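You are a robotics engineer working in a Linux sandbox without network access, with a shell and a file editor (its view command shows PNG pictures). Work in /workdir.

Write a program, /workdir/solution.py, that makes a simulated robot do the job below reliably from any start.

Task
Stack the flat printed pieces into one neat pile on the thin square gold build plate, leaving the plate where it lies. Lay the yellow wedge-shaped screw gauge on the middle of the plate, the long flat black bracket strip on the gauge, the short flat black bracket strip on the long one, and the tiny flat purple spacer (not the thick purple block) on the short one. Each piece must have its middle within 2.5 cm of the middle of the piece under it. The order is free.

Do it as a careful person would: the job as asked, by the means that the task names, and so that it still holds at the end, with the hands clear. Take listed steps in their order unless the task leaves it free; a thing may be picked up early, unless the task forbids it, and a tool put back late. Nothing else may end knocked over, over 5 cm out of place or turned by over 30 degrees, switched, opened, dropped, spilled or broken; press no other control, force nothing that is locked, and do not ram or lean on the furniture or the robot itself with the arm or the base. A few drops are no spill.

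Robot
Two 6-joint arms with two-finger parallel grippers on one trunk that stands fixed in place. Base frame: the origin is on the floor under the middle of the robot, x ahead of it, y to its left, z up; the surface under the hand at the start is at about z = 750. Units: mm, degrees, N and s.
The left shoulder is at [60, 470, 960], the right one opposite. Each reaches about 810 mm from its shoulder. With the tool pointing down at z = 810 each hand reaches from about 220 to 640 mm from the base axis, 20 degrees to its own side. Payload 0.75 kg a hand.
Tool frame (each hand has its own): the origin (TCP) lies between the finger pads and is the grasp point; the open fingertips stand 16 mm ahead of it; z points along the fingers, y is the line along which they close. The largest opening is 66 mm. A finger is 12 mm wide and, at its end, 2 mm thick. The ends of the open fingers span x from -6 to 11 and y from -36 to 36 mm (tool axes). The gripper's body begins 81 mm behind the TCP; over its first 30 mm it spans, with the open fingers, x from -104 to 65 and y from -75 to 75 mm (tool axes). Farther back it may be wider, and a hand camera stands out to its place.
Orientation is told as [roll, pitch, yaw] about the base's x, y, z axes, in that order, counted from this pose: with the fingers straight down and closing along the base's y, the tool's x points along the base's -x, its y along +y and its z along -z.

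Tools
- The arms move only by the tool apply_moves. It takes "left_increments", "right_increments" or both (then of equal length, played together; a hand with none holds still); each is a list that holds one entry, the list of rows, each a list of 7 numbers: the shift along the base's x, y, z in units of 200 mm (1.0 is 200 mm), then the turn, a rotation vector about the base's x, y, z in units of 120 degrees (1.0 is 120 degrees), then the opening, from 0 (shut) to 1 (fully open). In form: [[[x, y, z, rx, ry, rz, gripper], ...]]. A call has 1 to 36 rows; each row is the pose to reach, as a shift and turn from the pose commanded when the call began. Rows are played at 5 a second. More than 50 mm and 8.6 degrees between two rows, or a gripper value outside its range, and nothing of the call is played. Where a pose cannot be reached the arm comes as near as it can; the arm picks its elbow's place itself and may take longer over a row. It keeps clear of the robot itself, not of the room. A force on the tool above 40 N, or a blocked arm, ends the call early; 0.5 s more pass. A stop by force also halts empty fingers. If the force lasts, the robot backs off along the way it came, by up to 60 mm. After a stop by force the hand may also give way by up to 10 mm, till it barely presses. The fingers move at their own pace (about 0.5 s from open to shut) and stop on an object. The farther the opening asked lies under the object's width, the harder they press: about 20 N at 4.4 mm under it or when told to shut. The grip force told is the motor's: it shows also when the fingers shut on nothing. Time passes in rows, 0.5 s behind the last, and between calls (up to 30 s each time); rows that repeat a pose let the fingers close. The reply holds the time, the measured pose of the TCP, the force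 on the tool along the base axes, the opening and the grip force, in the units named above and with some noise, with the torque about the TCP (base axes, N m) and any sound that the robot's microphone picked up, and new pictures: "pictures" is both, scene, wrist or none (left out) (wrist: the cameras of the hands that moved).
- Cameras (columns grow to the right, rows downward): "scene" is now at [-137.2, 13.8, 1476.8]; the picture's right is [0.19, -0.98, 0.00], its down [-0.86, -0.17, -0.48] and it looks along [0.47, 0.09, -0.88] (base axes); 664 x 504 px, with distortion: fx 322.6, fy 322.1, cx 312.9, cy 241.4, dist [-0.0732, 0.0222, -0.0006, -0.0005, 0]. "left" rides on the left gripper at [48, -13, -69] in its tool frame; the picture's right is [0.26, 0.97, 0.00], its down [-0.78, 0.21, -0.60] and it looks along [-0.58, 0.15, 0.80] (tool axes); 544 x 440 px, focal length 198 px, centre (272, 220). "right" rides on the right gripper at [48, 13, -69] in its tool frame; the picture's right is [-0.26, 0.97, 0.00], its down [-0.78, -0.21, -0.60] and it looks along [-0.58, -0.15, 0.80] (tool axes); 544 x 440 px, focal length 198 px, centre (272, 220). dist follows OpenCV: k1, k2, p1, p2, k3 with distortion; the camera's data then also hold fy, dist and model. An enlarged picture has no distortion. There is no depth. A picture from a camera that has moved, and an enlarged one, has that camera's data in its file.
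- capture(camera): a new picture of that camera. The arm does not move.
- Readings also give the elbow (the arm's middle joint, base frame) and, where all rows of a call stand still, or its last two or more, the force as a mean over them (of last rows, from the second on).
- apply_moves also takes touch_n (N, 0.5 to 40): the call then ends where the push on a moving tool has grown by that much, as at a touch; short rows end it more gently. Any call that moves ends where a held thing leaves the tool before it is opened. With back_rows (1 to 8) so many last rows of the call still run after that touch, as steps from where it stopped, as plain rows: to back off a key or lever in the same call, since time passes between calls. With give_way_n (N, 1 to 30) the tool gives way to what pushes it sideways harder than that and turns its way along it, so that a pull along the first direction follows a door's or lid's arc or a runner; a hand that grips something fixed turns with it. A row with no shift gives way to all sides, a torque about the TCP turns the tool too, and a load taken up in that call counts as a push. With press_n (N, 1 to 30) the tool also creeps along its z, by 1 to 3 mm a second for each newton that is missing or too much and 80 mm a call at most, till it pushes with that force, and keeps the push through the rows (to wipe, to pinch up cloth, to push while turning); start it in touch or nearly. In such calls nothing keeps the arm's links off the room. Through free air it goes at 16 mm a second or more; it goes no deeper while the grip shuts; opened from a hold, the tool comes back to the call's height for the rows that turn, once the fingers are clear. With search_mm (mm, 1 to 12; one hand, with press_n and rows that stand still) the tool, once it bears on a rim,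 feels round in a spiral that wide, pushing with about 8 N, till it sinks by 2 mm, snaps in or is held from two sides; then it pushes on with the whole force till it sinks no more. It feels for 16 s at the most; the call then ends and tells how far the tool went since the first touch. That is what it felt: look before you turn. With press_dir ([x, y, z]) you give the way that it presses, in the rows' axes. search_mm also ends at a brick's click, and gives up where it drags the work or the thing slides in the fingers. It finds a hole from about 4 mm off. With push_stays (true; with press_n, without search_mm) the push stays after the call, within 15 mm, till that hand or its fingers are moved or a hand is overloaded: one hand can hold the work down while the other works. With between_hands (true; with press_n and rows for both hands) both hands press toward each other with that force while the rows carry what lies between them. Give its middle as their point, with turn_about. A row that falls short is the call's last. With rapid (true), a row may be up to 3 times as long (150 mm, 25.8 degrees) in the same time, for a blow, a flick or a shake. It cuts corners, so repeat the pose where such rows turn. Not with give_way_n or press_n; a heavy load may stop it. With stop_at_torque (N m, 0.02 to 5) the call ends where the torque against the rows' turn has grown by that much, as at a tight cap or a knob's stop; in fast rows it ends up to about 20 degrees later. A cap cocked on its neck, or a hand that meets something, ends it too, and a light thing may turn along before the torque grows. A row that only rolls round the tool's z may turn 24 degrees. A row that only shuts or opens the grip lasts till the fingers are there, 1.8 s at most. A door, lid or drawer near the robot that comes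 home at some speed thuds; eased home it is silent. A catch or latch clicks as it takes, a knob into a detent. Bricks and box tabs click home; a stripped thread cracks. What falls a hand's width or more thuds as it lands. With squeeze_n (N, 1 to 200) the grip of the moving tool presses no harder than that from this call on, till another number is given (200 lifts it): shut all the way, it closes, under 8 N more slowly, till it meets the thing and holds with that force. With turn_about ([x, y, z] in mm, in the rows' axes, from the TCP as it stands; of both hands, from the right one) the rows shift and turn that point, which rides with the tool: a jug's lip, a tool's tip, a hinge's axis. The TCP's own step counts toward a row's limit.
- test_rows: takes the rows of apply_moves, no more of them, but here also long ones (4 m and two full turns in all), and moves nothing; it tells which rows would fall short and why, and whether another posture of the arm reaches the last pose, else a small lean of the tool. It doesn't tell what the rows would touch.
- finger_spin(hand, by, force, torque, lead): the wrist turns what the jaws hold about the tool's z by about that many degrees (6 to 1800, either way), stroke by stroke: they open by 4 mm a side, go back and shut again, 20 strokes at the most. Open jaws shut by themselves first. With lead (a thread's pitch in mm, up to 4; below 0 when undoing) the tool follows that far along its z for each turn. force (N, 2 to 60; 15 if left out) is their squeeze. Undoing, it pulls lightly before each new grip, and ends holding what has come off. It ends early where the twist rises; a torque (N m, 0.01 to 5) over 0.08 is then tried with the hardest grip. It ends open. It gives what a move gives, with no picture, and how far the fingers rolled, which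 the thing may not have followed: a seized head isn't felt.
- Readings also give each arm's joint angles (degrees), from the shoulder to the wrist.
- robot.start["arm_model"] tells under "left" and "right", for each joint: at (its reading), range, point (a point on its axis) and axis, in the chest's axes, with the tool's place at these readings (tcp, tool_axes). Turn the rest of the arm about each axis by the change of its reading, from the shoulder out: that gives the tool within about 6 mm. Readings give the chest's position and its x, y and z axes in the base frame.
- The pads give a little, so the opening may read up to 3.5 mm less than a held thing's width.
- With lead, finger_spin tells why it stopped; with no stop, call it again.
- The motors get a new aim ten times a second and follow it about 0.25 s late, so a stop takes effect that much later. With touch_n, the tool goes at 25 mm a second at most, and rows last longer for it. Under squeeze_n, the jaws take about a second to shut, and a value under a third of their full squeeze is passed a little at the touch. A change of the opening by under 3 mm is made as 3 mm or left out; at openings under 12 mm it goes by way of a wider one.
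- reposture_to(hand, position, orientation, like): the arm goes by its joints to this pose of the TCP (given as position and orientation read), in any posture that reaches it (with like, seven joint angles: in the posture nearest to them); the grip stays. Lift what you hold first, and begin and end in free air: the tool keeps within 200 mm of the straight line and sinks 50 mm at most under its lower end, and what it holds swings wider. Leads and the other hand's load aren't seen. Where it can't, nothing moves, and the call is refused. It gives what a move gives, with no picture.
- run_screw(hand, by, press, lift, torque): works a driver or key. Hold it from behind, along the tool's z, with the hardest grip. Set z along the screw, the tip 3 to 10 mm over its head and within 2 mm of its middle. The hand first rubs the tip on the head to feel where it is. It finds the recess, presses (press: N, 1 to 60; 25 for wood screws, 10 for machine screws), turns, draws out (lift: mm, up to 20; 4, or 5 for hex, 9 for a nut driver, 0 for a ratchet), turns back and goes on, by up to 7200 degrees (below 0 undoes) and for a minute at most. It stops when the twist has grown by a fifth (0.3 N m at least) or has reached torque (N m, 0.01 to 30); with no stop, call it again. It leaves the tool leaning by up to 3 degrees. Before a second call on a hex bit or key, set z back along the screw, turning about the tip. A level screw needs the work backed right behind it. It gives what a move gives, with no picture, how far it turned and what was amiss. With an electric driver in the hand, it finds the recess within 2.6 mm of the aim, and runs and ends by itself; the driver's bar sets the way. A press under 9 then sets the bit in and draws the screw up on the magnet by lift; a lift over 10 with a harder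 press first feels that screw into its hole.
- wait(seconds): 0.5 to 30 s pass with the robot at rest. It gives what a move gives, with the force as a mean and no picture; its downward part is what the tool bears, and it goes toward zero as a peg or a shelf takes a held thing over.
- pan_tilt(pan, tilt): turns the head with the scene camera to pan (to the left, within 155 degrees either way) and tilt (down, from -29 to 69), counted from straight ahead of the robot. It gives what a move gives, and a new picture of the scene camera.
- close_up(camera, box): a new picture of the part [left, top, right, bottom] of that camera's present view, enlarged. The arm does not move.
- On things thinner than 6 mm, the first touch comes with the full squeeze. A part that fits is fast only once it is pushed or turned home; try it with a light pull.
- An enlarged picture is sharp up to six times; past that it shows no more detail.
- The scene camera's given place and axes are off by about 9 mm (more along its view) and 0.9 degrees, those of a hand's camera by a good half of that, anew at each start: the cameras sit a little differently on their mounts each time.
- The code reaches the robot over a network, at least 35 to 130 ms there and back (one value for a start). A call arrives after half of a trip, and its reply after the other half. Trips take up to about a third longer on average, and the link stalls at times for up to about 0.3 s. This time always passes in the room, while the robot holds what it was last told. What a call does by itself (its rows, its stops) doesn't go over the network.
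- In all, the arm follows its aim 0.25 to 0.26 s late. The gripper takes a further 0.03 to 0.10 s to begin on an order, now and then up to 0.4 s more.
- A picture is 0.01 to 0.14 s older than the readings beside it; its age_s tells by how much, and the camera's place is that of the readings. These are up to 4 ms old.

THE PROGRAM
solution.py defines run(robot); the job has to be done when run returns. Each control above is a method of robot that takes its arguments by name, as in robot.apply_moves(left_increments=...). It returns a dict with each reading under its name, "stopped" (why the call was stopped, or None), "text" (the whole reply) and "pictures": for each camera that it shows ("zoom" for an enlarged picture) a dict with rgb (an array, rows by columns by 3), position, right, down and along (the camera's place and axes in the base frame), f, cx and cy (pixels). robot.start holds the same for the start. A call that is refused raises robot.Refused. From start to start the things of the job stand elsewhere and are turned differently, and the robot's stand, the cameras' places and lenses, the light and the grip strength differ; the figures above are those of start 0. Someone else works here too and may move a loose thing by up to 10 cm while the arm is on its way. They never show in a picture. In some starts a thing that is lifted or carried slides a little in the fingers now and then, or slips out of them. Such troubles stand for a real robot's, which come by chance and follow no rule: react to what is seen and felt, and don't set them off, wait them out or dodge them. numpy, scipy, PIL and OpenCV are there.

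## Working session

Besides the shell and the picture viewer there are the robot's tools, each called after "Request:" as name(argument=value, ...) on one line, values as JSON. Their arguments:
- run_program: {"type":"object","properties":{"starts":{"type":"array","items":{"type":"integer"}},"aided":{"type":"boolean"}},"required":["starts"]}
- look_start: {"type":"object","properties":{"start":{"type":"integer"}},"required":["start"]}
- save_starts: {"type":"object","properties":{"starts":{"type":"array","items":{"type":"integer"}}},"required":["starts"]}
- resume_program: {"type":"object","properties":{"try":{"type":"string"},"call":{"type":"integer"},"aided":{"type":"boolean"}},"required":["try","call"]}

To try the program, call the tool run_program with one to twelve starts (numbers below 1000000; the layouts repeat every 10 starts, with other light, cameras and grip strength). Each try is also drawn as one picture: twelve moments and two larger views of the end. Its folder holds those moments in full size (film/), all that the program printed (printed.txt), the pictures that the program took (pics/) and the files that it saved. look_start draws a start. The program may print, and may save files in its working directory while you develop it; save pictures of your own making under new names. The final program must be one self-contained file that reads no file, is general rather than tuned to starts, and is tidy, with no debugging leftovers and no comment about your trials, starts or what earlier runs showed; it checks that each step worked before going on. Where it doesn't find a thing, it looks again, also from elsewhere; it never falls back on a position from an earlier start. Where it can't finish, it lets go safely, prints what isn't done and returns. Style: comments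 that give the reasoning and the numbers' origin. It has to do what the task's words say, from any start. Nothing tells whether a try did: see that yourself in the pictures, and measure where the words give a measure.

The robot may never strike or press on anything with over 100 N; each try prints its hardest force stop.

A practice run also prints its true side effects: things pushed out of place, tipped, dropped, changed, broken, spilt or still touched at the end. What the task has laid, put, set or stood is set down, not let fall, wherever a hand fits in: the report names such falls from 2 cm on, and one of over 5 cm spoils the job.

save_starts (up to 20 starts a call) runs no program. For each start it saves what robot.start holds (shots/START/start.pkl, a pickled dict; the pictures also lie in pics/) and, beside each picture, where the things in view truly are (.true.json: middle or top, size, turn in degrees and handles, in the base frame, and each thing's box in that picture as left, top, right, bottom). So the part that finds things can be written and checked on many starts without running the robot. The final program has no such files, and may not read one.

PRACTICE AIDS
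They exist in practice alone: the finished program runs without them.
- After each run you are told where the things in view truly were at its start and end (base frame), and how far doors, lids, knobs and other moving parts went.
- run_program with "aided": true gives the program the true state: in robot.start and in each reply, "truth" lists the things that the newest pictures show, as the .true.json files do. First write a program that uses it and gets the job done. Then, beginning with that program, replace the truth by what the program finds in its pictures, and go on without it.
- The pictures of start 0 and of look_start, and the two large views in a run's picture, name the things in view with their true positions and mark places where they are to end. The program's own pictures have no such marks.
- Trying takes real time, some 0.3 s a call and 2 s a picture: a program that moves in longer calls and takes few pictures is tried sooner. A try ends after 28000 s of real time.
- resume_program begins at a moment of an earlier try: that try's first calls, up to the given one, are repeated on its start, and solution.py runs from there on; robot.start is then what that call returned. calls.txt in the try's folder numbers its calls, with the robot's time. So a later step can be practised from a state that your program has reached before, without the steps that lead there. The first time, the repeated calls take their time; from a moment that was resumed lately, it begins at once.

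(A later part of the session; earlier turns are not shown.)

View /workdir/dev/m.png

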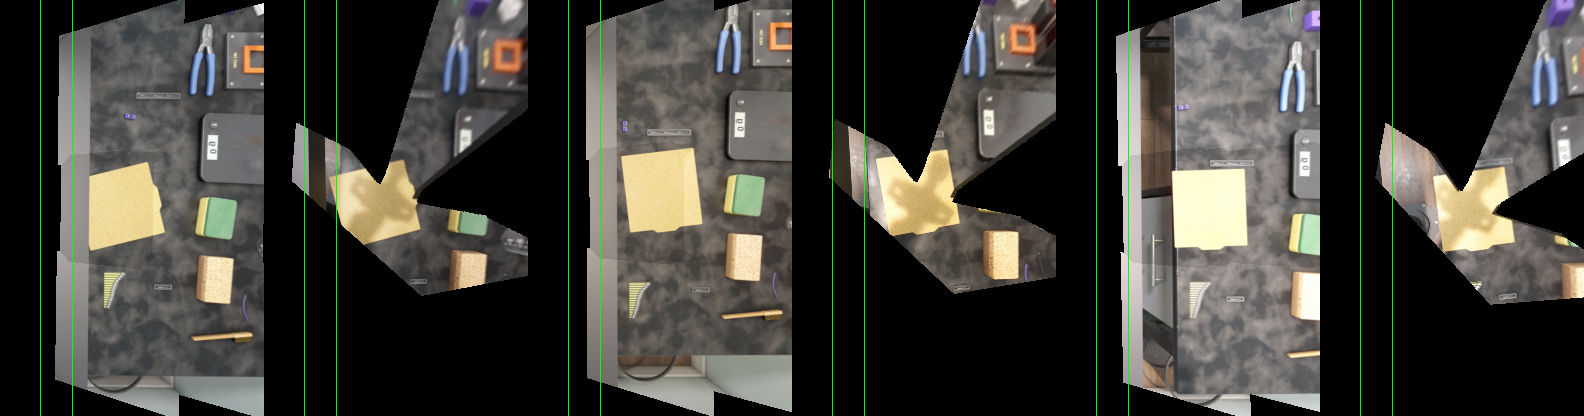

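```bash
cd /workdir/dev && cat build.py && python3 build.py final && wc /workdir/solution.py && sed -n 1,330p /workdir/solution.py
```

```text
import sys,re
parts=['p0_head','p1_geometry','p2_shapes','p3_arm','p4_calib','p5_job']
src=[open(f'/workdir/dev/{p}.py').read().strip('\n') for p in parts]
s=src[0]+'\n\n'+'\n\n\n'.join(src[1:])+'\n'
if 'final' in sys.argv:
    s=''.join(l for l in s.splitlines(True) if not l.lstrip().startswith('trace('))
    assert 'trace' not in s
else:
    s+='\n\n'+open('/workdir/dev/debug_tail.py').read()
for a in sys.argv[1:]:
    if '=' in a:
        k,v=a.split('='); s=re.sub(rf'^{k} = .*$',f'{k} = {v}',s,flags=re.M)
open('/workdir/solution.py','w').write(s); compile(s,'solution.py','exec'); print(len(s.splitlines()),'lines')
1550 lines
 1550  9467 77156 /workdir/solution.py
"""Stack the screw gauge, the two flat brackets and the spacer on the build plate.

The pieces are only 2 to 7 mm thick, so each is pinched by its edges with the
fingertips resting on what it lies on, and is set down by touch in the same way.

1. Both hands look at the plate, which tells where they truly are.
2. The scene camera finds the pieces, and shows how much of the pile stands.
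3. The next piece is looked at from close by, picked up and carried low.  The
   hand looks at the pile, lays the piece on along it, and looks at the result.
4. After any mishap the hands let go safely and the job goes on from step 2.
   It ends when step 2, with the hands away, finds the pile complete.
"""

import itertools
from collections import namedtuple

import cv2
import numpy as np
from scipy import fft, ndimage
from scipy.spatial.transform import Rotation

# ---------------------------------------------------------------------------
# Geometry.  Lengths are in mm and angles in degrees throughout.
# ---------------------------------------------------------------------------

BENCH_Z = 750.0                      # from the task; refined by sight and touch
UP = np.array([0.0, 0.0, 1.0])
FINGERS_DOWN = np.diag([-1.0, 1.0, -1.0])    # tool axes at orientation 0, 0, 0

Spot = namedtuple("Spot", "x y yaw")         # where a flat thing lies


def turn(vector):
    """Rotation matrix of a rotation vector."""
    return Rotation.from_rotvec(vector, degrees=True).as_matrix()


def turn_between(start, end):
    """Rotation vector, in base axes, that takes one set of axes to another."""
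    return Rotation.from_matrix(end @ start.T).as_rotvec(degrees=True)


def wrap(angle, period=360.0):
    return (angle + period / 2) % period - period / 2


def heading(yaw):
    return np.array([np.cos(np.radians(yaw)), np.sin(np.radians(yaw))])


def bearing(vector):
    return float(np.degrees(np.arctan2(vector[1], vector[0])))


def middle(spot):
    return np.array([spot.x, spot.y])


def to_bench(spot, points):
    """Points given in a thing's own axes, in the base's x and y."""
    own_axes = np.array([heading(spot.yaw), heading(spot.yaw + 90)])
    return np.asarray(points, float) @ own_axes + middle(spot)


def to_own(spot, points):
    own_axes = np.array([heading(spot.yaw), heading(spot.yaw + 90)])
    return (np.asarray(points, float) - middle(spot)) @ own_axes.T


def at_height(points, z):
    points = np.asarray(points, float)
    return np.concatenate([points, np.full(points.shape[:-1] + (1,), z)], axis=-1)


def rectangle(length, width):
    return np.array([[-1, -1], [1, -1], [1, 1], [-1, 1]]) * [length / 2, width / 2]


def along_lines(lines, spacing, inset=0.0):
    """Evenly spaced points on straight lines, and each line's direction."""
    points, directions = [], []
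    for start, end in lines:
        start, end = np.array(start, float), np.array(end, float)
        length = np.linalg.norm(end - start)
        count = max(2, int((length - 2 * inset) / spacing) + 1)
        for distance in np.linspace(inset, length - inset, count):
            points.append(start + (end - start) * distance / length)
            directions.append((end - start) / length)
    return np.array(points), np.array(directions)


def sides(outline):
    return list(zip(outline, np.roll(outline, -1, axis=0)))


def gap_to(outline, point):
    """Distance of a point from an outline, negative inside it."""
    return -cv2.pointPolygonTest(outline.astype(np.float32), tuple(map(float, point)), True)


def overlap(outline, other):
    hulls = [cv2.convexHull(points.astype(np.float32)) for points in (outline, other)]
    return cv2.intersectConvexConvex(*hulls)[0] > 0


class Picture:
    """A picture with the best known pose of its camera."""

    def __init__(self, data, place=None, axes=None):
        self.data = data
        self.rgb = data["rgb"]
        self.place = np.array(data["position"], float) if place is None else place
        told = np.array([data["right"], data["down"], data["along"]], float).T
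        self.axes = told if axes is None else axes
        self.hidden = np.zeros(self.rgb.shape[:2], np.uint8)

    def project(self, points):
        """Pixels of base-frame points; far outside for points behind the camera."""
        data = self.data
        local = (np.asarray(points, float) - self.place) @ self.axes
        depth = np.maximum(local[..., 2], 1e-3)
        x, y = np.clip(local[..., 0] / depth, -20, 20), np.clip(local[..., 1] / depth, -20, 20)
        if data.get("dist") is not None:
            k1, k2, p1, p2, k3 = data["dist"]
            r2 = np.minimum(x * x + y * y, 3.0)      # the lens model holds only in view
            radial = 1 + k1 * r2 + k2 * r2 ** 2 + k3 * r2 ** 3
            x, y = (x * radial + 2 * p1 * x * y + p2 * (r2 + 2 * x * x),
                    y * radial + 2 * p2 * x * y + p1 * (r2 + 2 * y * y))
        return np.stack([data["f"] * x + data["cx"],
                         data.get("fy", data["f"]) * y + data["cy"]], axis=-1)

    def shows(self, pixels, margin=2):
        """Which pixels lie inside the picture and are not hidden."""
        height, width = self.hidden.shape
        u, v = pixels[..., 0], pixels[..., 1]
        inside = (u >= margin) & (u < width - margin) & (v >= margin) & (v < height - margin)
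        rows, columns = np.clip(v, 0, height - 1).astype(int), np.clip(u, 0, width - 1).astype(int)
        return inside & (self.hidden[rows, columns] == 0)

    def without(self, bodies):
        """This picture less what lies behind some convex bodies, each given by its corners."""
        picture = Picture(self.data, self.place, self.axes)
        picture.hidden |= self.hidden
        for corners in bodies:
            pixels = np.round(self.project(corners)).astype(np.int32)
            cv2.fillConvexPoly(picture.hidden, cv2.convexHull(pixels), 1)
        return picture

    def box_around(self, points):
        """The close_up box that takes in these points, in the picture's proportions."""
        height, width = self.hidden.shape
        pixels = np.clip(self.project(points), 0, [width, height])
        low, high = pixels.min(axis=0), pixels.max(axis=0)
        # Enlarging more than six times shows no more detail.
        share = np.clip(max((high - low) / [width, height]), 1 / 6, 1)
        size = share * np.array([width, height])
        corner = np.clip((low + high - size) / 2, 0, [width, height] - size)
        return [int(value) for value in (*corner, *(corner + size))]


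def colour_cast(data):
    """The tint of a camera and the light: the median colour of a wide view, as the bench is grey."""
    pixels = data["rgb"].reshape(-1, 3) + 1.0
    return np.clip(np.median(pixels / pixels[:, 1:2], axis=0), 0.8, 1.2)


def balanced(data, cast):
    """A camera's picture with its cast taken out.  What is overexposed stays white."""
    rgb = data["rgb"]
    return {**data, "rgb": np.round(rgb / (cast + (1 - cast) * (rgb / 255) ** 4)).astype(np.uint8)}


def goldness(rgb):
    """High on yellow and gold, near zero on anything grey, be it dark or glaring."""
    rgb = rgb.astype(np.float32)
    return (rgb[..., 0] + rgb[..., 1]) / 2 - rgb[..., 2]


# A set of model edges in one picture: `where` maps the unknowns to the pixels
# of the edge points and of points a little ahead on each edge; `image` falls
# across every edge from its left to its right, as seen in the picture's plane;
# `reach` scales the search width with the picture's enlargement.
Edges = namedtuple("Edges", "picture image where reach")


def edge_normals(pixels, ahead):
    tangent = ahead - pixels
    tangent /= np.linalg.norm(tangent, axis=-1, keepdims=True) + 1e-9
    return np.stack([-tangent[..., 1], tangent[..., 0]], axis=-1)


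def nearest_edges(edges, unknowns, width):
    """Look across each model edge for the steepest fall in the image.

    Returns the normals, the pixels found, whether each point is in view and
    whether an edge was found there.
    """
    pixels, ahead = edges.where(unknowns)
    normals = edge_normals(pixels, ahead)
    steps = np.arange(-width, width + 0.1, 0.5) * edges.reach
    probes = pixels[:, None] + steps[:, None] * normals[:, None]
    profile = ndimage.map_coordinates(edges.image, [probes[..., 1], probes[..., 0]],
                                      order=1, mode="nearest")
    fall = -np.gradient(profile, axis=1) * edges.picture.shows(probes)
    peak = fall.argmax(axis=1)
    # The centre of the fall's upper half gives the edge to a fraction of a pixel.
    near = np.abs(np.arange(len(steps)) - peak[:, None]) <= 4
    mass = np.maximum(fall - fall.max(axis=1, keepdims=True) / 2, 0) * near
    offset = (mass * steps).sum(axis=1) / (mass.sum(axis=1) + 1e-9)
    in_view = edges.picture.shows(pixels, margin=4)
    # Grain and the plate's speckle fall by less than 3 grey levels a step.
    found = in_view & (fall.max(axis=1) > 3) & (peak > 0) & (peak < len(steps) - 1)
    return normals, pixels + offset[:, None] * normals, in_view, found


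def fit_edges(edge_sets, start, expected, spread, widths=(16, 12, 8, 6, 4, 3, 3, 3)):
    """Move the unknowns till the model edges lie on the pictures' edges.

    Gauss-Newton with a narrowing search, outliers weighted down, and a prior
    `expected` +- `spread`.  Returns the unknowns and, for each edge set, how
    many points were in view and how many of them fit within a pixel.
    """
    unknowns = np.array(start, float)
    for width in widths:
        normal_matrix = np.diag(1 / spread ** 2)
        right_side = (expected - unknowns) / spread ** 2
        tally = []
        for edges in edge_sets:
            normals, targets, in_view, found = nearest_edges(edges, unknowns, width)

            def misses(values):
                return ((targets - edges.where(values)[0]) * normals).sum(axis=1) / edges.reach

            miss = misses(unknowns)
            slopes = np.array([(miss - misses(unknowns + step)) / 0.01
                               for step in 0.01 * np.eye(len(unknowns))]).T
            weight = found / (1 + (miss / (width / 3)) ** 2) ** 2
            normal_matrix += slopes.T @ (slopes * weight[:, None])
            right_side += slopes.T @ (weight * miss)
            tally.append((in_view.sum(), (found & (np.abs(miss) < 1)).sum()))
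        unknowns += np.linalg.solve(normal_matrix, right_side)
    return unknowns, np.array(tally)


# ---------------------------------------------------------------------------
# The things of the job and how they are told in a picture.  Their measures
# are taken from enlarged pictures redrawn from above; each has its own x along
# its length and its origin at its middle.
# ---------------------------------------------------------------------------

Sighting = namedtuple("Sighting", "spot quality")

# A way to pinch a piece: the hand's spot in the piece's own axes, the piece's
# width there, and a cost, which is weighed against degrees of the fingers' lean.
# With no width, shut fingers come down beside the piece and push it by opening.
Hold = namedtuple("Hold", "spot width cost")
AWKWARD = 40          # more than any lean

# A thing in the open has a quality of about 0.8; over a whole bench, chance gives up to 0.35.
SURE_ANYWHERE = 0.45


def best_of(sightings, least_quality):
    """The spot of the best Sighting, or None if even that is too poor."""
    best = max(sightings, key=lambda sighting: sighting.quality, default=None)
    return best.spot if best and best.quality >= least_quality else None


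class Plan:
    """Pictures redrawn from straight above, on the level plane at height z."""

    def __init__(self, pictures, centre, half_size, z, step):
        self.step = step
        self.origin = np.asarray(centre, float) - half_size
        counts = (2 * np.broadcast_to(half_size, 2) / step).astype(int)
        grid = np.stack(np.meshgrid(np.arange(counts[0]), np.arange(counts[1])), axis=-1)
        points = at_height(self.origin + grid * step, z)
        self.layers = []
        self.seen = np.zeros(grid.shape[:2], bool)
        best_margin = np.full(grid.shape[:2], -np.inf)
        self.source = np.zeros(grid.shape[:2], int)
        for index, picture in enumerate(pictures):
            pixels = picture.project(points).astype(np.float32)
            shown = picture.shows(pixels)
            if not shown.any():
                continue
            # Smooth first where the picture is finer than the plan, against grain.
            fineness = np.median(np.linalg.norm(np.gradient(pixels, axis=0), axis=-1)[shown])
            smooth = cv2.GaussianBlur(picture.rgb.astype(np.float32), (0, 0), max(0.3, 0.4 * fineness))
            self.layers.append((index, cv2.remap(smooth, pixels, None, cv2.INTER_LINEAR,
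                                                 borderMode=cv2.BORDER_REPLICATE), shown))
            size = np.array(picture.hidden.shape[::-1])
            margin = np.where(shown, np.minimum(pixels, size - pixels).min(axis=-1), -np.inf)
            self.source[margin > best_margin] = index
            best_margin = np.maximum(margin, best_margin)
            self.seen |= shown

    def field(self, measure):
        """A measure of the colours, zero where nothing is seen.

        Each picture is measured by itself, as each has its own exposure.
        """
        merged = np.zeros(self.seen.shape, np.complex64)
        for index, rgb, shown in self.layers:
            own = shown & (self.source == index)
            merged[own] = measure(rgb, shown, self.step)[own]
        return merged

    def sample(self, field, points):
        cells = (points - self.origin) / self.step
        return ndimage.map_coordinates(field, [cells[..., 1], cells[..., 0]], order=1)


def gold_or_not(rgb, shown, step):
    """+1 on yellow or gold, -1 elsewhere.

    The share of goldness in the brightness is about 0.5 on the plate and the
    gauge's bars, in shadow too, and under 0.15 on the bench.  Overexposure
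    washes it out, so a pale yellow counts where the picture is nearly white.
    """
    share = goldness(rgb) / (rgb[..., :2].mean(axis=-1) + 25)
    share += 0.2 * np.clip((rgb[..., 1] - 230) / 20, 0, 1)
    warm = rgb[..., 0] > 0.8 * rgb[..., 1]           # not green
    return np.clip((share * warm - 0.25) / 0.08, -1, 1)


def yellow_stripes(rgb, shown, step):
    """Real part: +1 where it is a brighter yellow than the 2.5 mm around, -1 where it
    is duller, which holds in shadow, glare and blur alike.  Imaginary part: gold_or_not."""
    yellow = rgb[..., 1] - 0.6 * rgb[..., 2]
```

```bash
sed -n 330,760p /workdir/solution.py
```

```text
    yellow = rgb[..., 1] - 0.6 * rgb[..., 2]
    detail = yellow - cv2.GaussianBlur(yellow, (0, 0), 2.5 / step)
    # Grain alone swings by about 3 grey levels.
    swing = np.sqrt(cv2.GaussianBlur(detail ** 2, (0, 0), 2.5 / step) + 3 ** 2)
    return np.clip(detail / swing, -1, 1) + 1j * gold_or_not(rgb, shown, step)


def purple(rgb, shown, step):
    """1 on purple: blue far above green, and red not far below green.

    Red's lead over green is 0 to 0.3 of blue's on the spacer, by the camera's
    colour cast, and -0.5 on blue things.
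    """
    red, green, blue = np.moveaxis(rgb, -1, 0)
    return (blue - green > 0.25 * blue + 8) & (red - green > -0.22 * (blue - green)) & (blue > red)


def colourful(rgb, shown, step):
    """1 where the colours differ by more than a colour cast explains."""
    return np.ptp(rgb, axis=-1) > 0.3 * rgb.max(axis=-1) + 10


def edge_directions(rgb, shown, step):
    """Edges as complex numbers: size 0 to 1, angle twice that of the edge.

    A black strip may be lighter or darker than the bench beside it, but its
    edges are sharp where the bench's mottling is soft.  Doubling the angle
    makes both signs of contrast count alike; taking off the broad slope
    leaves out mottling, glare and shadows.
    """
    grey = np.sqrt(rgb.mean(axis=-1) + 10)
    detail = cv2.GaussianBlur(grey, (0, 0), 0.8) - cv2.GaussianBlur(grey, (0, 0), 2.5 / step)
    slope = np.gradient(detail, axis=1) + 1j * np.gradient(detail, axis=0)
    grain = np.percentile(np.abs(slope[shown]), 30) + 1e-3
    # Pooling over half a millimetre joins the upper and lower edge of a side face.
    pooled, strength = (ndimage.gaussian_filter(part, 0.45 / step) for part in (slope ** 2, np.abs(slope) ** 2))
    return -pooled / (strength + grain ** 2)


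class Thing:
    """A flat thing that is found by laying a pattern of marks over a plan.

    Each mark is a point and the value that the thing's `measure` has there.
    Marks come in groups of equal weight, so that a thing's ends and holes
    count as much as its long sides.
    """

    symmetry = 360.0      # the turn after which it looks the same
    spin = 0              # how fast a mark's value turns with the thing
    line = 0.0            # the line along which the pile runs, from its own x
    step = 0.7            # the plan's fineness for a wide search
    sure = SURE_ANYWHERE  # the quality from which a sighting near a known spot is believed
    least_in_view = 0.25  # the share of a group's marks that must be seen for it to count

    def __init__(self, name, outline, thickness, groups):
        self.name, self.outline, self.thickness = name, np.array(outline, float), thickness
        self.radius = np.linalg.norm(self.outline, axis=1).max()
        self.points = np.concatenate([points for points, _ in groups])
        self.values = np.concatenate([values for _, values in groups])
        self.weights = np.concatenate([np.full(len(points), 1 / len(points) / len(groups))
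                                       for points, _ in groups])
        self.groups = np.repeat(np.arange(len(groups)), [len(points) for points, _ in groups])

    def agreement(self, plan, field, spot):
        """How well each mark agrees with the plan, from -1 to 1."""
        values = self.values * np.exp(1j * self.spin * np.radians(spot[2]))
        return (plan.sample(field, to_bench(Spot(*spot), self.points)) * values.conj()).real

    def candidates(self, plan, field, yaws, allowed, count):
        """The best few spots over the whole plan, by correlation."""
        pad = int(self.radius / plan.step) + 2
        shape = [fft.next_fast_len(size + pad) for size in field.shape]
        spectrum = fft.fft2(field, shape)
        best = np.full(field.shape, -np.inf, np.float32)
        best_yaw = np.zeros(field.shape)
        for yaw in yaws:
            pattern = np.zeros(shape, np.complex64)
            cells = np.round(to_bench(Spot(0, 0, yaw), self.points) / plan.step).astype(int)
            np.add.at(pattern, (cells[:, 1], cells[:, 0]),
                      self.weights * self.values * np.exp(1j * self.spin * np.radians(yaw)))
            score = fft.ifft2(spectrum * fft.fft2(pattern).conj()).real
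            score = score[:field.shape[0], :field.shape[1]]
            best_yaw[score > best] = yaw
            best = np.maximum(best, score)
        best[~allowed] = -np.inf
        for _ in range(count):
            row, column = np.unravel_index(best.argmax(), best.shape)
            if np.isfinite(best[row, column]):
                yield Spot(*(plan.origin + plan.step * np.array([column, row])), best_yaw[row, column])
            cv2.circle(best, (int(column), int(row)), int(5 / plan.step) + 1, -np.inf, -1)

    def polish(self, plan, field, spot):
        """Climb to the best agreement nearby, in ever smaller strides."""
        spot = np.array(spot)
        moves = np.array(list(itertools.product((0, -1, 1), repeat=3)))
        moves = moves * plan.step * [1, 1, np.degrees(1 / self.radius)]
        for stride in (1, 1, 0.5, 0.5, 0.25):
            tries = spot + stride * moves
            spot = max(tries, key=lambda pose: self.weights @ self.agreement(plan, field, pose))
        return Spot(*spot)

    def judge(self, plan, field, spot, needed):
        """Quality of a spot: halfway between its mean group and its worst group in view.

        Unless all are needed, one group in five may be lost, as in the hand's shadow.
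        """
        in_view = plan.sample(plan.seen.astype(np.float32), to_bench(spot, self.points))
        counted = np.bincount(self.groups, in_view) > self.least_in_view * np.bincount(self.groups)
        if counted.mean() < needed:
            return 0.0
        sums = np.bincount(self.groups, self.agreement(plan, field, spot))
        means = np.sort(sums[counted] / np.bincount(self.groups, in_view)[counted])
        return (means.mean() + means[len(means) // 5 if needed < 1 else 0]) / 2

    def sightings(self, pictures, centre, reach, base_z, yaw=0.0, yaw_reach=180.0, needed=1.0):
        """The likeliest spots with their middles within `reach` of `centre`, each with its quality.

        `base_z` is the height of what the thing lies on, `needed` the share of
        its groups of marks that must be in view.
        """
        step, count = (self.step, 8) if np.max(reach) > 60 else (self.step / 2, 4)
        plan = Plan(pictures, centre, np.add(reach, self.radius), base_z + self.thickness, step)
        field = plan.field(self.measure)
        border = int(self.radius / step)
        allowed = np.zeros(field.shape, bool)
        allowed[border:-border, border:-border] = True
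        # Between two yaws tried, the farthest mark moves by three cells.
        yaw_step = np.degrees(3 * step / self.radius)
        yaw_reach = min(yaw_reach, self.symmetry / 2)
        yaws = yaw + np.arange(-yaw_reach, yaw_reach + yaw_step / 2, yaw_step)
        spots = [self.polish(plan, field, spot) for spot in self.candidates(plan, field, yaws, allowed, count)]
        return [Sighting(spot, self.judge(plan, field, spot, needed)) for spot in spots]


def cells_within(outline, spacing):
    low, high = outline.min(axis=0), outline.max(axis=0)
    grid = itertools.product(*(np.arange(a + spacing / 2, b, spacing) for a, b in zip(low, high)))
    return np.array([point for point in grid if gap_to(outline, point) < -0.4])


def strip_holds(length, width):
    """Across a strip's middle half.  At need: across an end, lengthwise with at least
    half a finger on it, or, last, beyond an end, to nudge it along."""
    last = length / 2 - 4
    holds = [Hold(Spot(x, 0, 0), width, abs(x) / 8 + AWKWARD * (abs(x) > length / 4))
             for x in np.linspace(-last, last, 2 * round(last / 7) + 1)]
    for y in np.linspace(-width / 2, width / 2, 5):
        holds.append(Hold(Spot(0, y, 90), length, AWKWARD + abs(y)))
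        holds += [Hold(Spot(end * (length / 2 + 12), y, 90), 0, AWKWARD + 10 + abs(y)) for end in (1, -1)]
    return holds


class Plate(Thing):
    """192 x 182 mm with a tab of 8 mm at one end: gold inside, anything else around."""

    measure = staticmethod(gold_or_not)
    step = 3.0
    least_in_view = 0.1   # a hand just over it sees little of the rim

    def __init__(self):
        outline = np.array([(-96, -91), (96, -91), (96, -34), (104, -22.5),
                            (104, 22.5), (96, 34), (96, 91), (-96, 91)], float)
        # Only a band along the rim is looked at, so a pile on it does no harm.
        points, directions = along_lines(sides(outline), 6, inset=2)
        inward = directions[:, ::-1] * [-1, 1]
        inside = np.concatenate([points + depth * inward for depth in (2, 6, 12, 24)])
        outside = np.concatenate([points - depth * inward for depth in (2, 6, 12)])
        super().__init__("gold build plate", outline, 1.0,
                         [(inside, np.ones(len(inside))), (outside, -np.ones(len(outside)))])
        # The corners are rounded by 3 mm, so the straight edges end short of them.
        self.rim, self.rim_directions = along_lines(sides(outline), 4, inset=4)


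class Gauge(Thing):
    """A black-topped wedge with fifteen yellow bars, each as long as its number."""

    measure = staticmethod(yellow_stripes)
    line = 9.0            # half the wedge's angle; held across this, both fingers bear alike
    sure = 0.55           # its bars repeat, so it has nearly 0.5 when it is a bar or two out
    LENGTHS = (4, 6, 8, 10, 12, 14, 15, 16, 18, 20, 22, 25, 30, 35, 40)

    def __init__(self):
        outline = np.array([(-45.5, 0), (45.5, 0), (45.5, 52.2), (38.9, 52.2), (26.4, 39.7),
                            (23.3, 37.2), (17.3, 34.8), (-45.5, 14.3)])
        points = cells_within(outline, 0.9)
        bar = np.clip(np.round((points[:, 0] + 40.8) / 5.83), 0, 14).astype(int)
        aside = np.abs(points[:, 0] + 40.8 - 5.83 * bar)
        beyond = points[:, 1] - np.array(self.LENGTHS)[bar]
        bars, ribs = (aside < 1.4) & (beyond < -0.5), (aside > 2.0) & (beyond < 0)
        # The middle is taken between that of the wedge's waist (14.6 mm from its
        # straight side) and that of the box around it (26.1 mm).
        outline, points = outline - (0, 18.6), points - (0, 18.6)
        super().__init__("screw gauge", outline, 3.0,
                         [(points[part], np.full(part.sum(), value))
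                          for part, value in ((bars, 1), (ribs, -1), (bars, 1j), (beyond > 0.5, -1j))])
        self.holds = []
        for shift in (0, 8, -8, -16):    # well short of where it flares out
            across = Spot(*(shift * heading(self.line)), self.line)
            chord = [y for y in np.arange(-40, 40, 0.25) if gap_to(outline, to_bench(across, (0, y))) < 0]
            spot = Spot(*to_bench(across, (0, np.mean(chord))), self.line)
            self.holds.append(Hold(spot, np.ptp(chord), abs(shift) / 8))


class Bracket(Thing):
    """A black strip, 2 mm thick, with holes of 3.4 mm along it."""

    measure = staticmethod(edge_directions)
    symmetry = 180.0
    spin = 2
    sure = 0.35           # black on black and in shadow, it has only about 0.5

    def __init__(self, name, length, width, holes):
        outline = rectangle(length, width)
        lines = [along_lines([side], 1.0, inset=1.5) for side in sides(outline)]
        around = np.array([heading(angle) for angle in range(0, 360, 30)])
        for half in np.array_split(holes, 2):
            lines.append((np.concatenate([1.7 * around + (x, 0) for x in half]),
                          np.tile(around[:, ::-1] * [-1, 1], (len(half), 1))))
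        super().__init__(name, outline, 2.0,
                         [(points, (directions @ [1, 1j]) ** 2) for points, directions in lines])
        self.holds = strip_holds(length, width)

    def judge(self, plan, field, spot, needed):
        """Two edges a strip's width apart are a bracket only with grey between them."""
        spine = to_bench(spot, np.linspace(self.outline[0], self.outline[1], 20) * (0.9, 0))
        coloured = plan.sample(plan.field(colourful).real, spine).mean() > 0.3
        return 0.0 if coloured else super().judge(plan, field, spot, needed)


class Spacer:
    """Two purple blocks in a row, 24 x 10 mm in all.

    Its size tells it from the thick purple block and from purple filament.
    """

    name = "purple spacer"
    outline, holds = rectangle(24, 10), strip_holds(24, 10)
    thickness, radius, line, sure = 7.0, 13.0, 0.0, SURE_ANYWHERE

    def sightings(self, pictures, centre, reach, base_z, yaw=0.0, yaw_reach=180.0, needed=1.0):
        """As Thing.sightings.  At half its height, its blur by perspective is even."""
        step = 0.5 if np.max(reach) > 60 else 0.25
        plan = Plan(pictures, centre, np.add(reach, self.radius), base_z + self.thickness / 2, step)
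        mask = ndimage.binary_opening(plan.field(purple).real > 0.5, iterations=round(1 / step))
        # Widening by 4 mm joins the two blocks across the dark bridge between them.
        labels, count = ndimage.label(ndimage.distance_transform_edt(~mask) * step < 4)
        sightings = []
        for label in range(1, count + 1):
            points = np.argwhere(mask & (labels == label))[:, ::-1] * step + plan.origin
            (x, y), (length, width), angle = cv2.minAreaRect(points.astype(np.float32))
            if width > length:
                length, width, angle = width, length, angle + 90
            if 21.5 < length < 33 and 6 < width < 18 and 80 < len(points) * step ** 2 < 420:
                spot = Spot(x, y, yaw + wrap(angle - yaw, 180))
                sightings.append(Sighting(spot, 1 - abs(length - 26) / 26))
        return sightings


PLATE = Plate()
GAUGE = Gauge()
LONG = Bracket("long flat bracket", 110, 16, (-49, -16.3, 16.3, 49))
SHORT = Bracket("short flat bracket", 44, 13, (-16, 16))
SPACER = Spacer()
PILE = (PLATE, GAUGE, LONG, SHORT, SPACER)       # from the bottom up


# ---------------------------------------------------------------------------
# An arm.  Its poses are those of the point between the fingertips, as they
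# truly are once the joints' offsets have been found.
# ---------------------------------------------------------------------------

TIPS = np.array([2.5, 0.0, 16.0])    # middle of the fingers' end edges, tool frame
TIP_HALF_WIDTH = 5.0                 # a finger's end edge is 10 mm long
FULL_OPENING = 66.0
FULL_SQUEEZE = 200                   # N; stands for no limit
TURNING_JOINTS = [0, 1, 3, 4, 5, 6]  # the third of the seven readings is no joint

# Of 606 mm from shoulder to wrist.  With the elbow any straighter, its friction
# alone reads as nearly the 40 N at which the arm is stopped.
WRIST_REACH = 575.0

# The angle by which friction lets each joint trail its command, as the joint
# readings show it.  Taken on the low side, so that leading a joint does not overshoot.
SLACK = np.array([0.12, 1.05, 0.22, 0.02, 0.15, 0.12])


class Trouble(Exception):
    """A step did not work out; the job takes a new look and goes on from there."""


def tool_axes(yaw, lean=0.0):
    """Fingers closing on the level, across `yaw`, and pointing `lean` ahead of down."""
    return turn(yaw * UP) @ turn([0, -lean, 0]) @ FINGERS_DOWN


def hand_spot(tips, axes):
    return Spot(tips[0], tips[1], bearing(axes[:, 1]) - 90)


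def finger_edges(opening):
    """Three edges of each finger that the hand camera sees against the bench.

    Tool frame, measured over the plate: the outer ridge, the end and the far
    rim of the pad, directed so that the finger lies to their right.
    """
    half = opening / 2
    lines = np.array([[(10.4, half + 7.9, 2), (7.6, half + 2.1, 15.5)],
                      [(6.5, half, 16), (-1.3, half, 16)],
                      [(-2.7, half + 0.1, 15), (-7.0, half + 1.3, 2)]])
    return along_lines([*lines[:, ::-1], *(lines * (1, -1, 1))], 1.2)


def finger_bodies(opening):
    """Corners of each finger and of its holder in the tool frame, about 1 mm oversize."""
    finger = [(8.5, -0.7, 17), (8.5, 3, 17), (-3.5, -0.7, 17), (-3.5, 3, 17),
              (22, 5, -50), (22, 32, -50), (-26, 5, -50), (-26, 32, -50)]
    holder = list(itertools.product((-22, 22), (12, 70), (-30, -60)))
    return [(np.array(body) + (0, opening / 2, 0)) * (1, side, 1)
            for body in (finger, holder) for side in (1, -1)]


class Arm:
    def __init__(self, robot, side):
        self.robot, self.side = robot, side
        self.outward = 1 if side == "left" else -1
        model = robot.start["arm_model"][side]
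        chest = np.array(robot.start["chest position"])
        self.model_angles, self.limits, self.pivots, self.hinges = (
            np.array(model[key], float)[TURNING_JOINTS] for key in ("at", "range", "point", "axis"))
        self.pivots += chest
        self.hinges /= np.linalg.norm(self.hinges, axis=1, keepdims=True)
        self.model_tcp = chest + model["tcp"]
        self.model_axes = Rotation.from_matrix(np.array(model["tool_axes"]).T).as_matrix()
        self.shoulder = self.pivots[1]
        self.wrist_to_tcp = np.linalg.norm(self.model_tcp - self.pivots[4])
        self.offsets = np.zeros(6)       # true minus read joint angles
        self.mount = np.zeros(6)         # the camera's shift and turn from its told pose
        self.take_reply(robot.start)
        self.command = self.read_pose()
        self.lead = np.zeros(6)          # where each joint's command stands within its slack
        self.grip, self.squeeze = FULL_OPENING, FULL_SQUEEZE
        self.parked = False
        self.cast = colour_cast(robot.start["pictures"][side])
        self.camera = Shot(self, robot.start["pictures"][side])      # for aiming close-ups

    # -- kinematics

    def forward(self, angles):
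        """TCP, tool axes and the 6 x 6 rates of both by the joints."""
        rotation, shift = np.eye(3), np.zeros(3)
        pivots, hinges = [], []
        turns = turn(self.hinges * (angles - self.model_angles)[:, None])
        for pivot, hinge, joint_turn in zip(self.pivots, self.hinges, turns):
            pivots.append(rotation @ pivot + shift)
            hinges.append(rotation @ hinge)
            shift = shift + rotation @ (pivot - joint_turn @ pivot)
            rotation = rotation @ joint_turn
        tcp = rotation @ self.model_tcp + shift
        rates = np.vstack([np.radians(np.cross(hinges, tcp - np.array(pivots))).T, np.array(hinges).T])
        return tcp, rotation @ self.model_axes, rates

    def inverse(self, tcp, axes, angles):
        """The joint angles for a pose, found from nearby ones."""
        for _ in range(40):
            at_tcp, at_axes, rates = self.forward(angles)
            miss = np.concatenate([tcp - at_tcp, turn_between(at_axes, axes)])
            if np.abs(miss).max() < 0.005:
                return angles
            step = np.linalg.solve(rates.T @ rates + 1e-4 * np.eye(6), rates.T @ miss)
            angles = angles + step / max(1.0, np.abs(step).max() / 10)
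        raise Trouble(f"the {self.side} arm cannot reach {np.round(tcp)}")

    def overreach(self, tips, axes):
        """By how much the wrist would be too far from the shoulder."""
        wrist = tips - axes @ (TIPS + self.wrist_to_tcp * UP)
        return np.linalg.norm(wrist - self.shoulder) - WRIST_REACH

    def within_reach(self, tips, axes):
        """These tips, drawn toward the shoulder as far as they must be."""
        inward = at_height(-heading(self.direction_to(tips)), 0)
        while self.overreach(tips, axes) > 0 and inward @ (self.shoulder - tips) > 100:
            tips = tips + 3 * inward
        return tips

    def direction_to(self, point):
        return bearing(np.asarray(point[:2]) - self.shoulder[:2])

    def twist(self, spot):
        """How far the last joint is turned, from the arm's own line, when the hand is at a spot."""
        return wrap(spot.yaw - self.direction_to(spot))

    # -- readings

    def reading(self, name):
        return self.reply[f"{self.side}_{name}"]

    def read_pose(self):
        axes = Rotation.from_euler("xyz", self.reading("orientation"), degrees=True).as_matrix()
        return np.array(self.reading("position")), axes @ FINGERS_DOWN

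    def take_reply(self, reply):
        """The pose is told more finely than the joints, so these are taken from it."""
        self.reply = reply
        self.angles = self.inverse(*self.read_pose(),
                                   np.array(self.reading("joint angles"))[TURNING_JOINTS])

    def pose(self):
        """True place of the fingertips and true tool axes."""
        tcp, axes, _ = self.forward(self.angles + self.offsets)
        return tcp + axes @ TIPS, axes

    # -- pictures

    def shoot(self, around=None):
        """A Shot of the hand camera, enlarged onto the points `around` if given."""
        if around is None:
            return Shot(self, self.robot.capture(camera=self.side)["pictures"][self.side])
        box = self.camera.placed(self.angles + self.offsets, self.mount).box_around(around)
        return Shot(self, self.robot.close_up(camera=self.side, box=box)["pictures"]["zoom"])

    def shoot_fingers(self):
        """A Shot enlarged onto the fingertips, with 30 mm to spare for the mount's error."""
        tips, axes = self.pose()
        return self.shoot([tips + axes @ (x, y, 0) for x, y in rectangle(50, 90)])

    # -- moving

    def command_outright(self, tcp, axes):
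        """Rows count from the commanded pose, which no reading tells.  This sets it, in free air."""
        orientation = Rotation.from_matrix(axes @ FINGERS_DOWN).as_euler("xyz", degrees=True)
        self.take_reply(self.robot.reposture_to(hand=self.side, position=tcp.tolist(),
```

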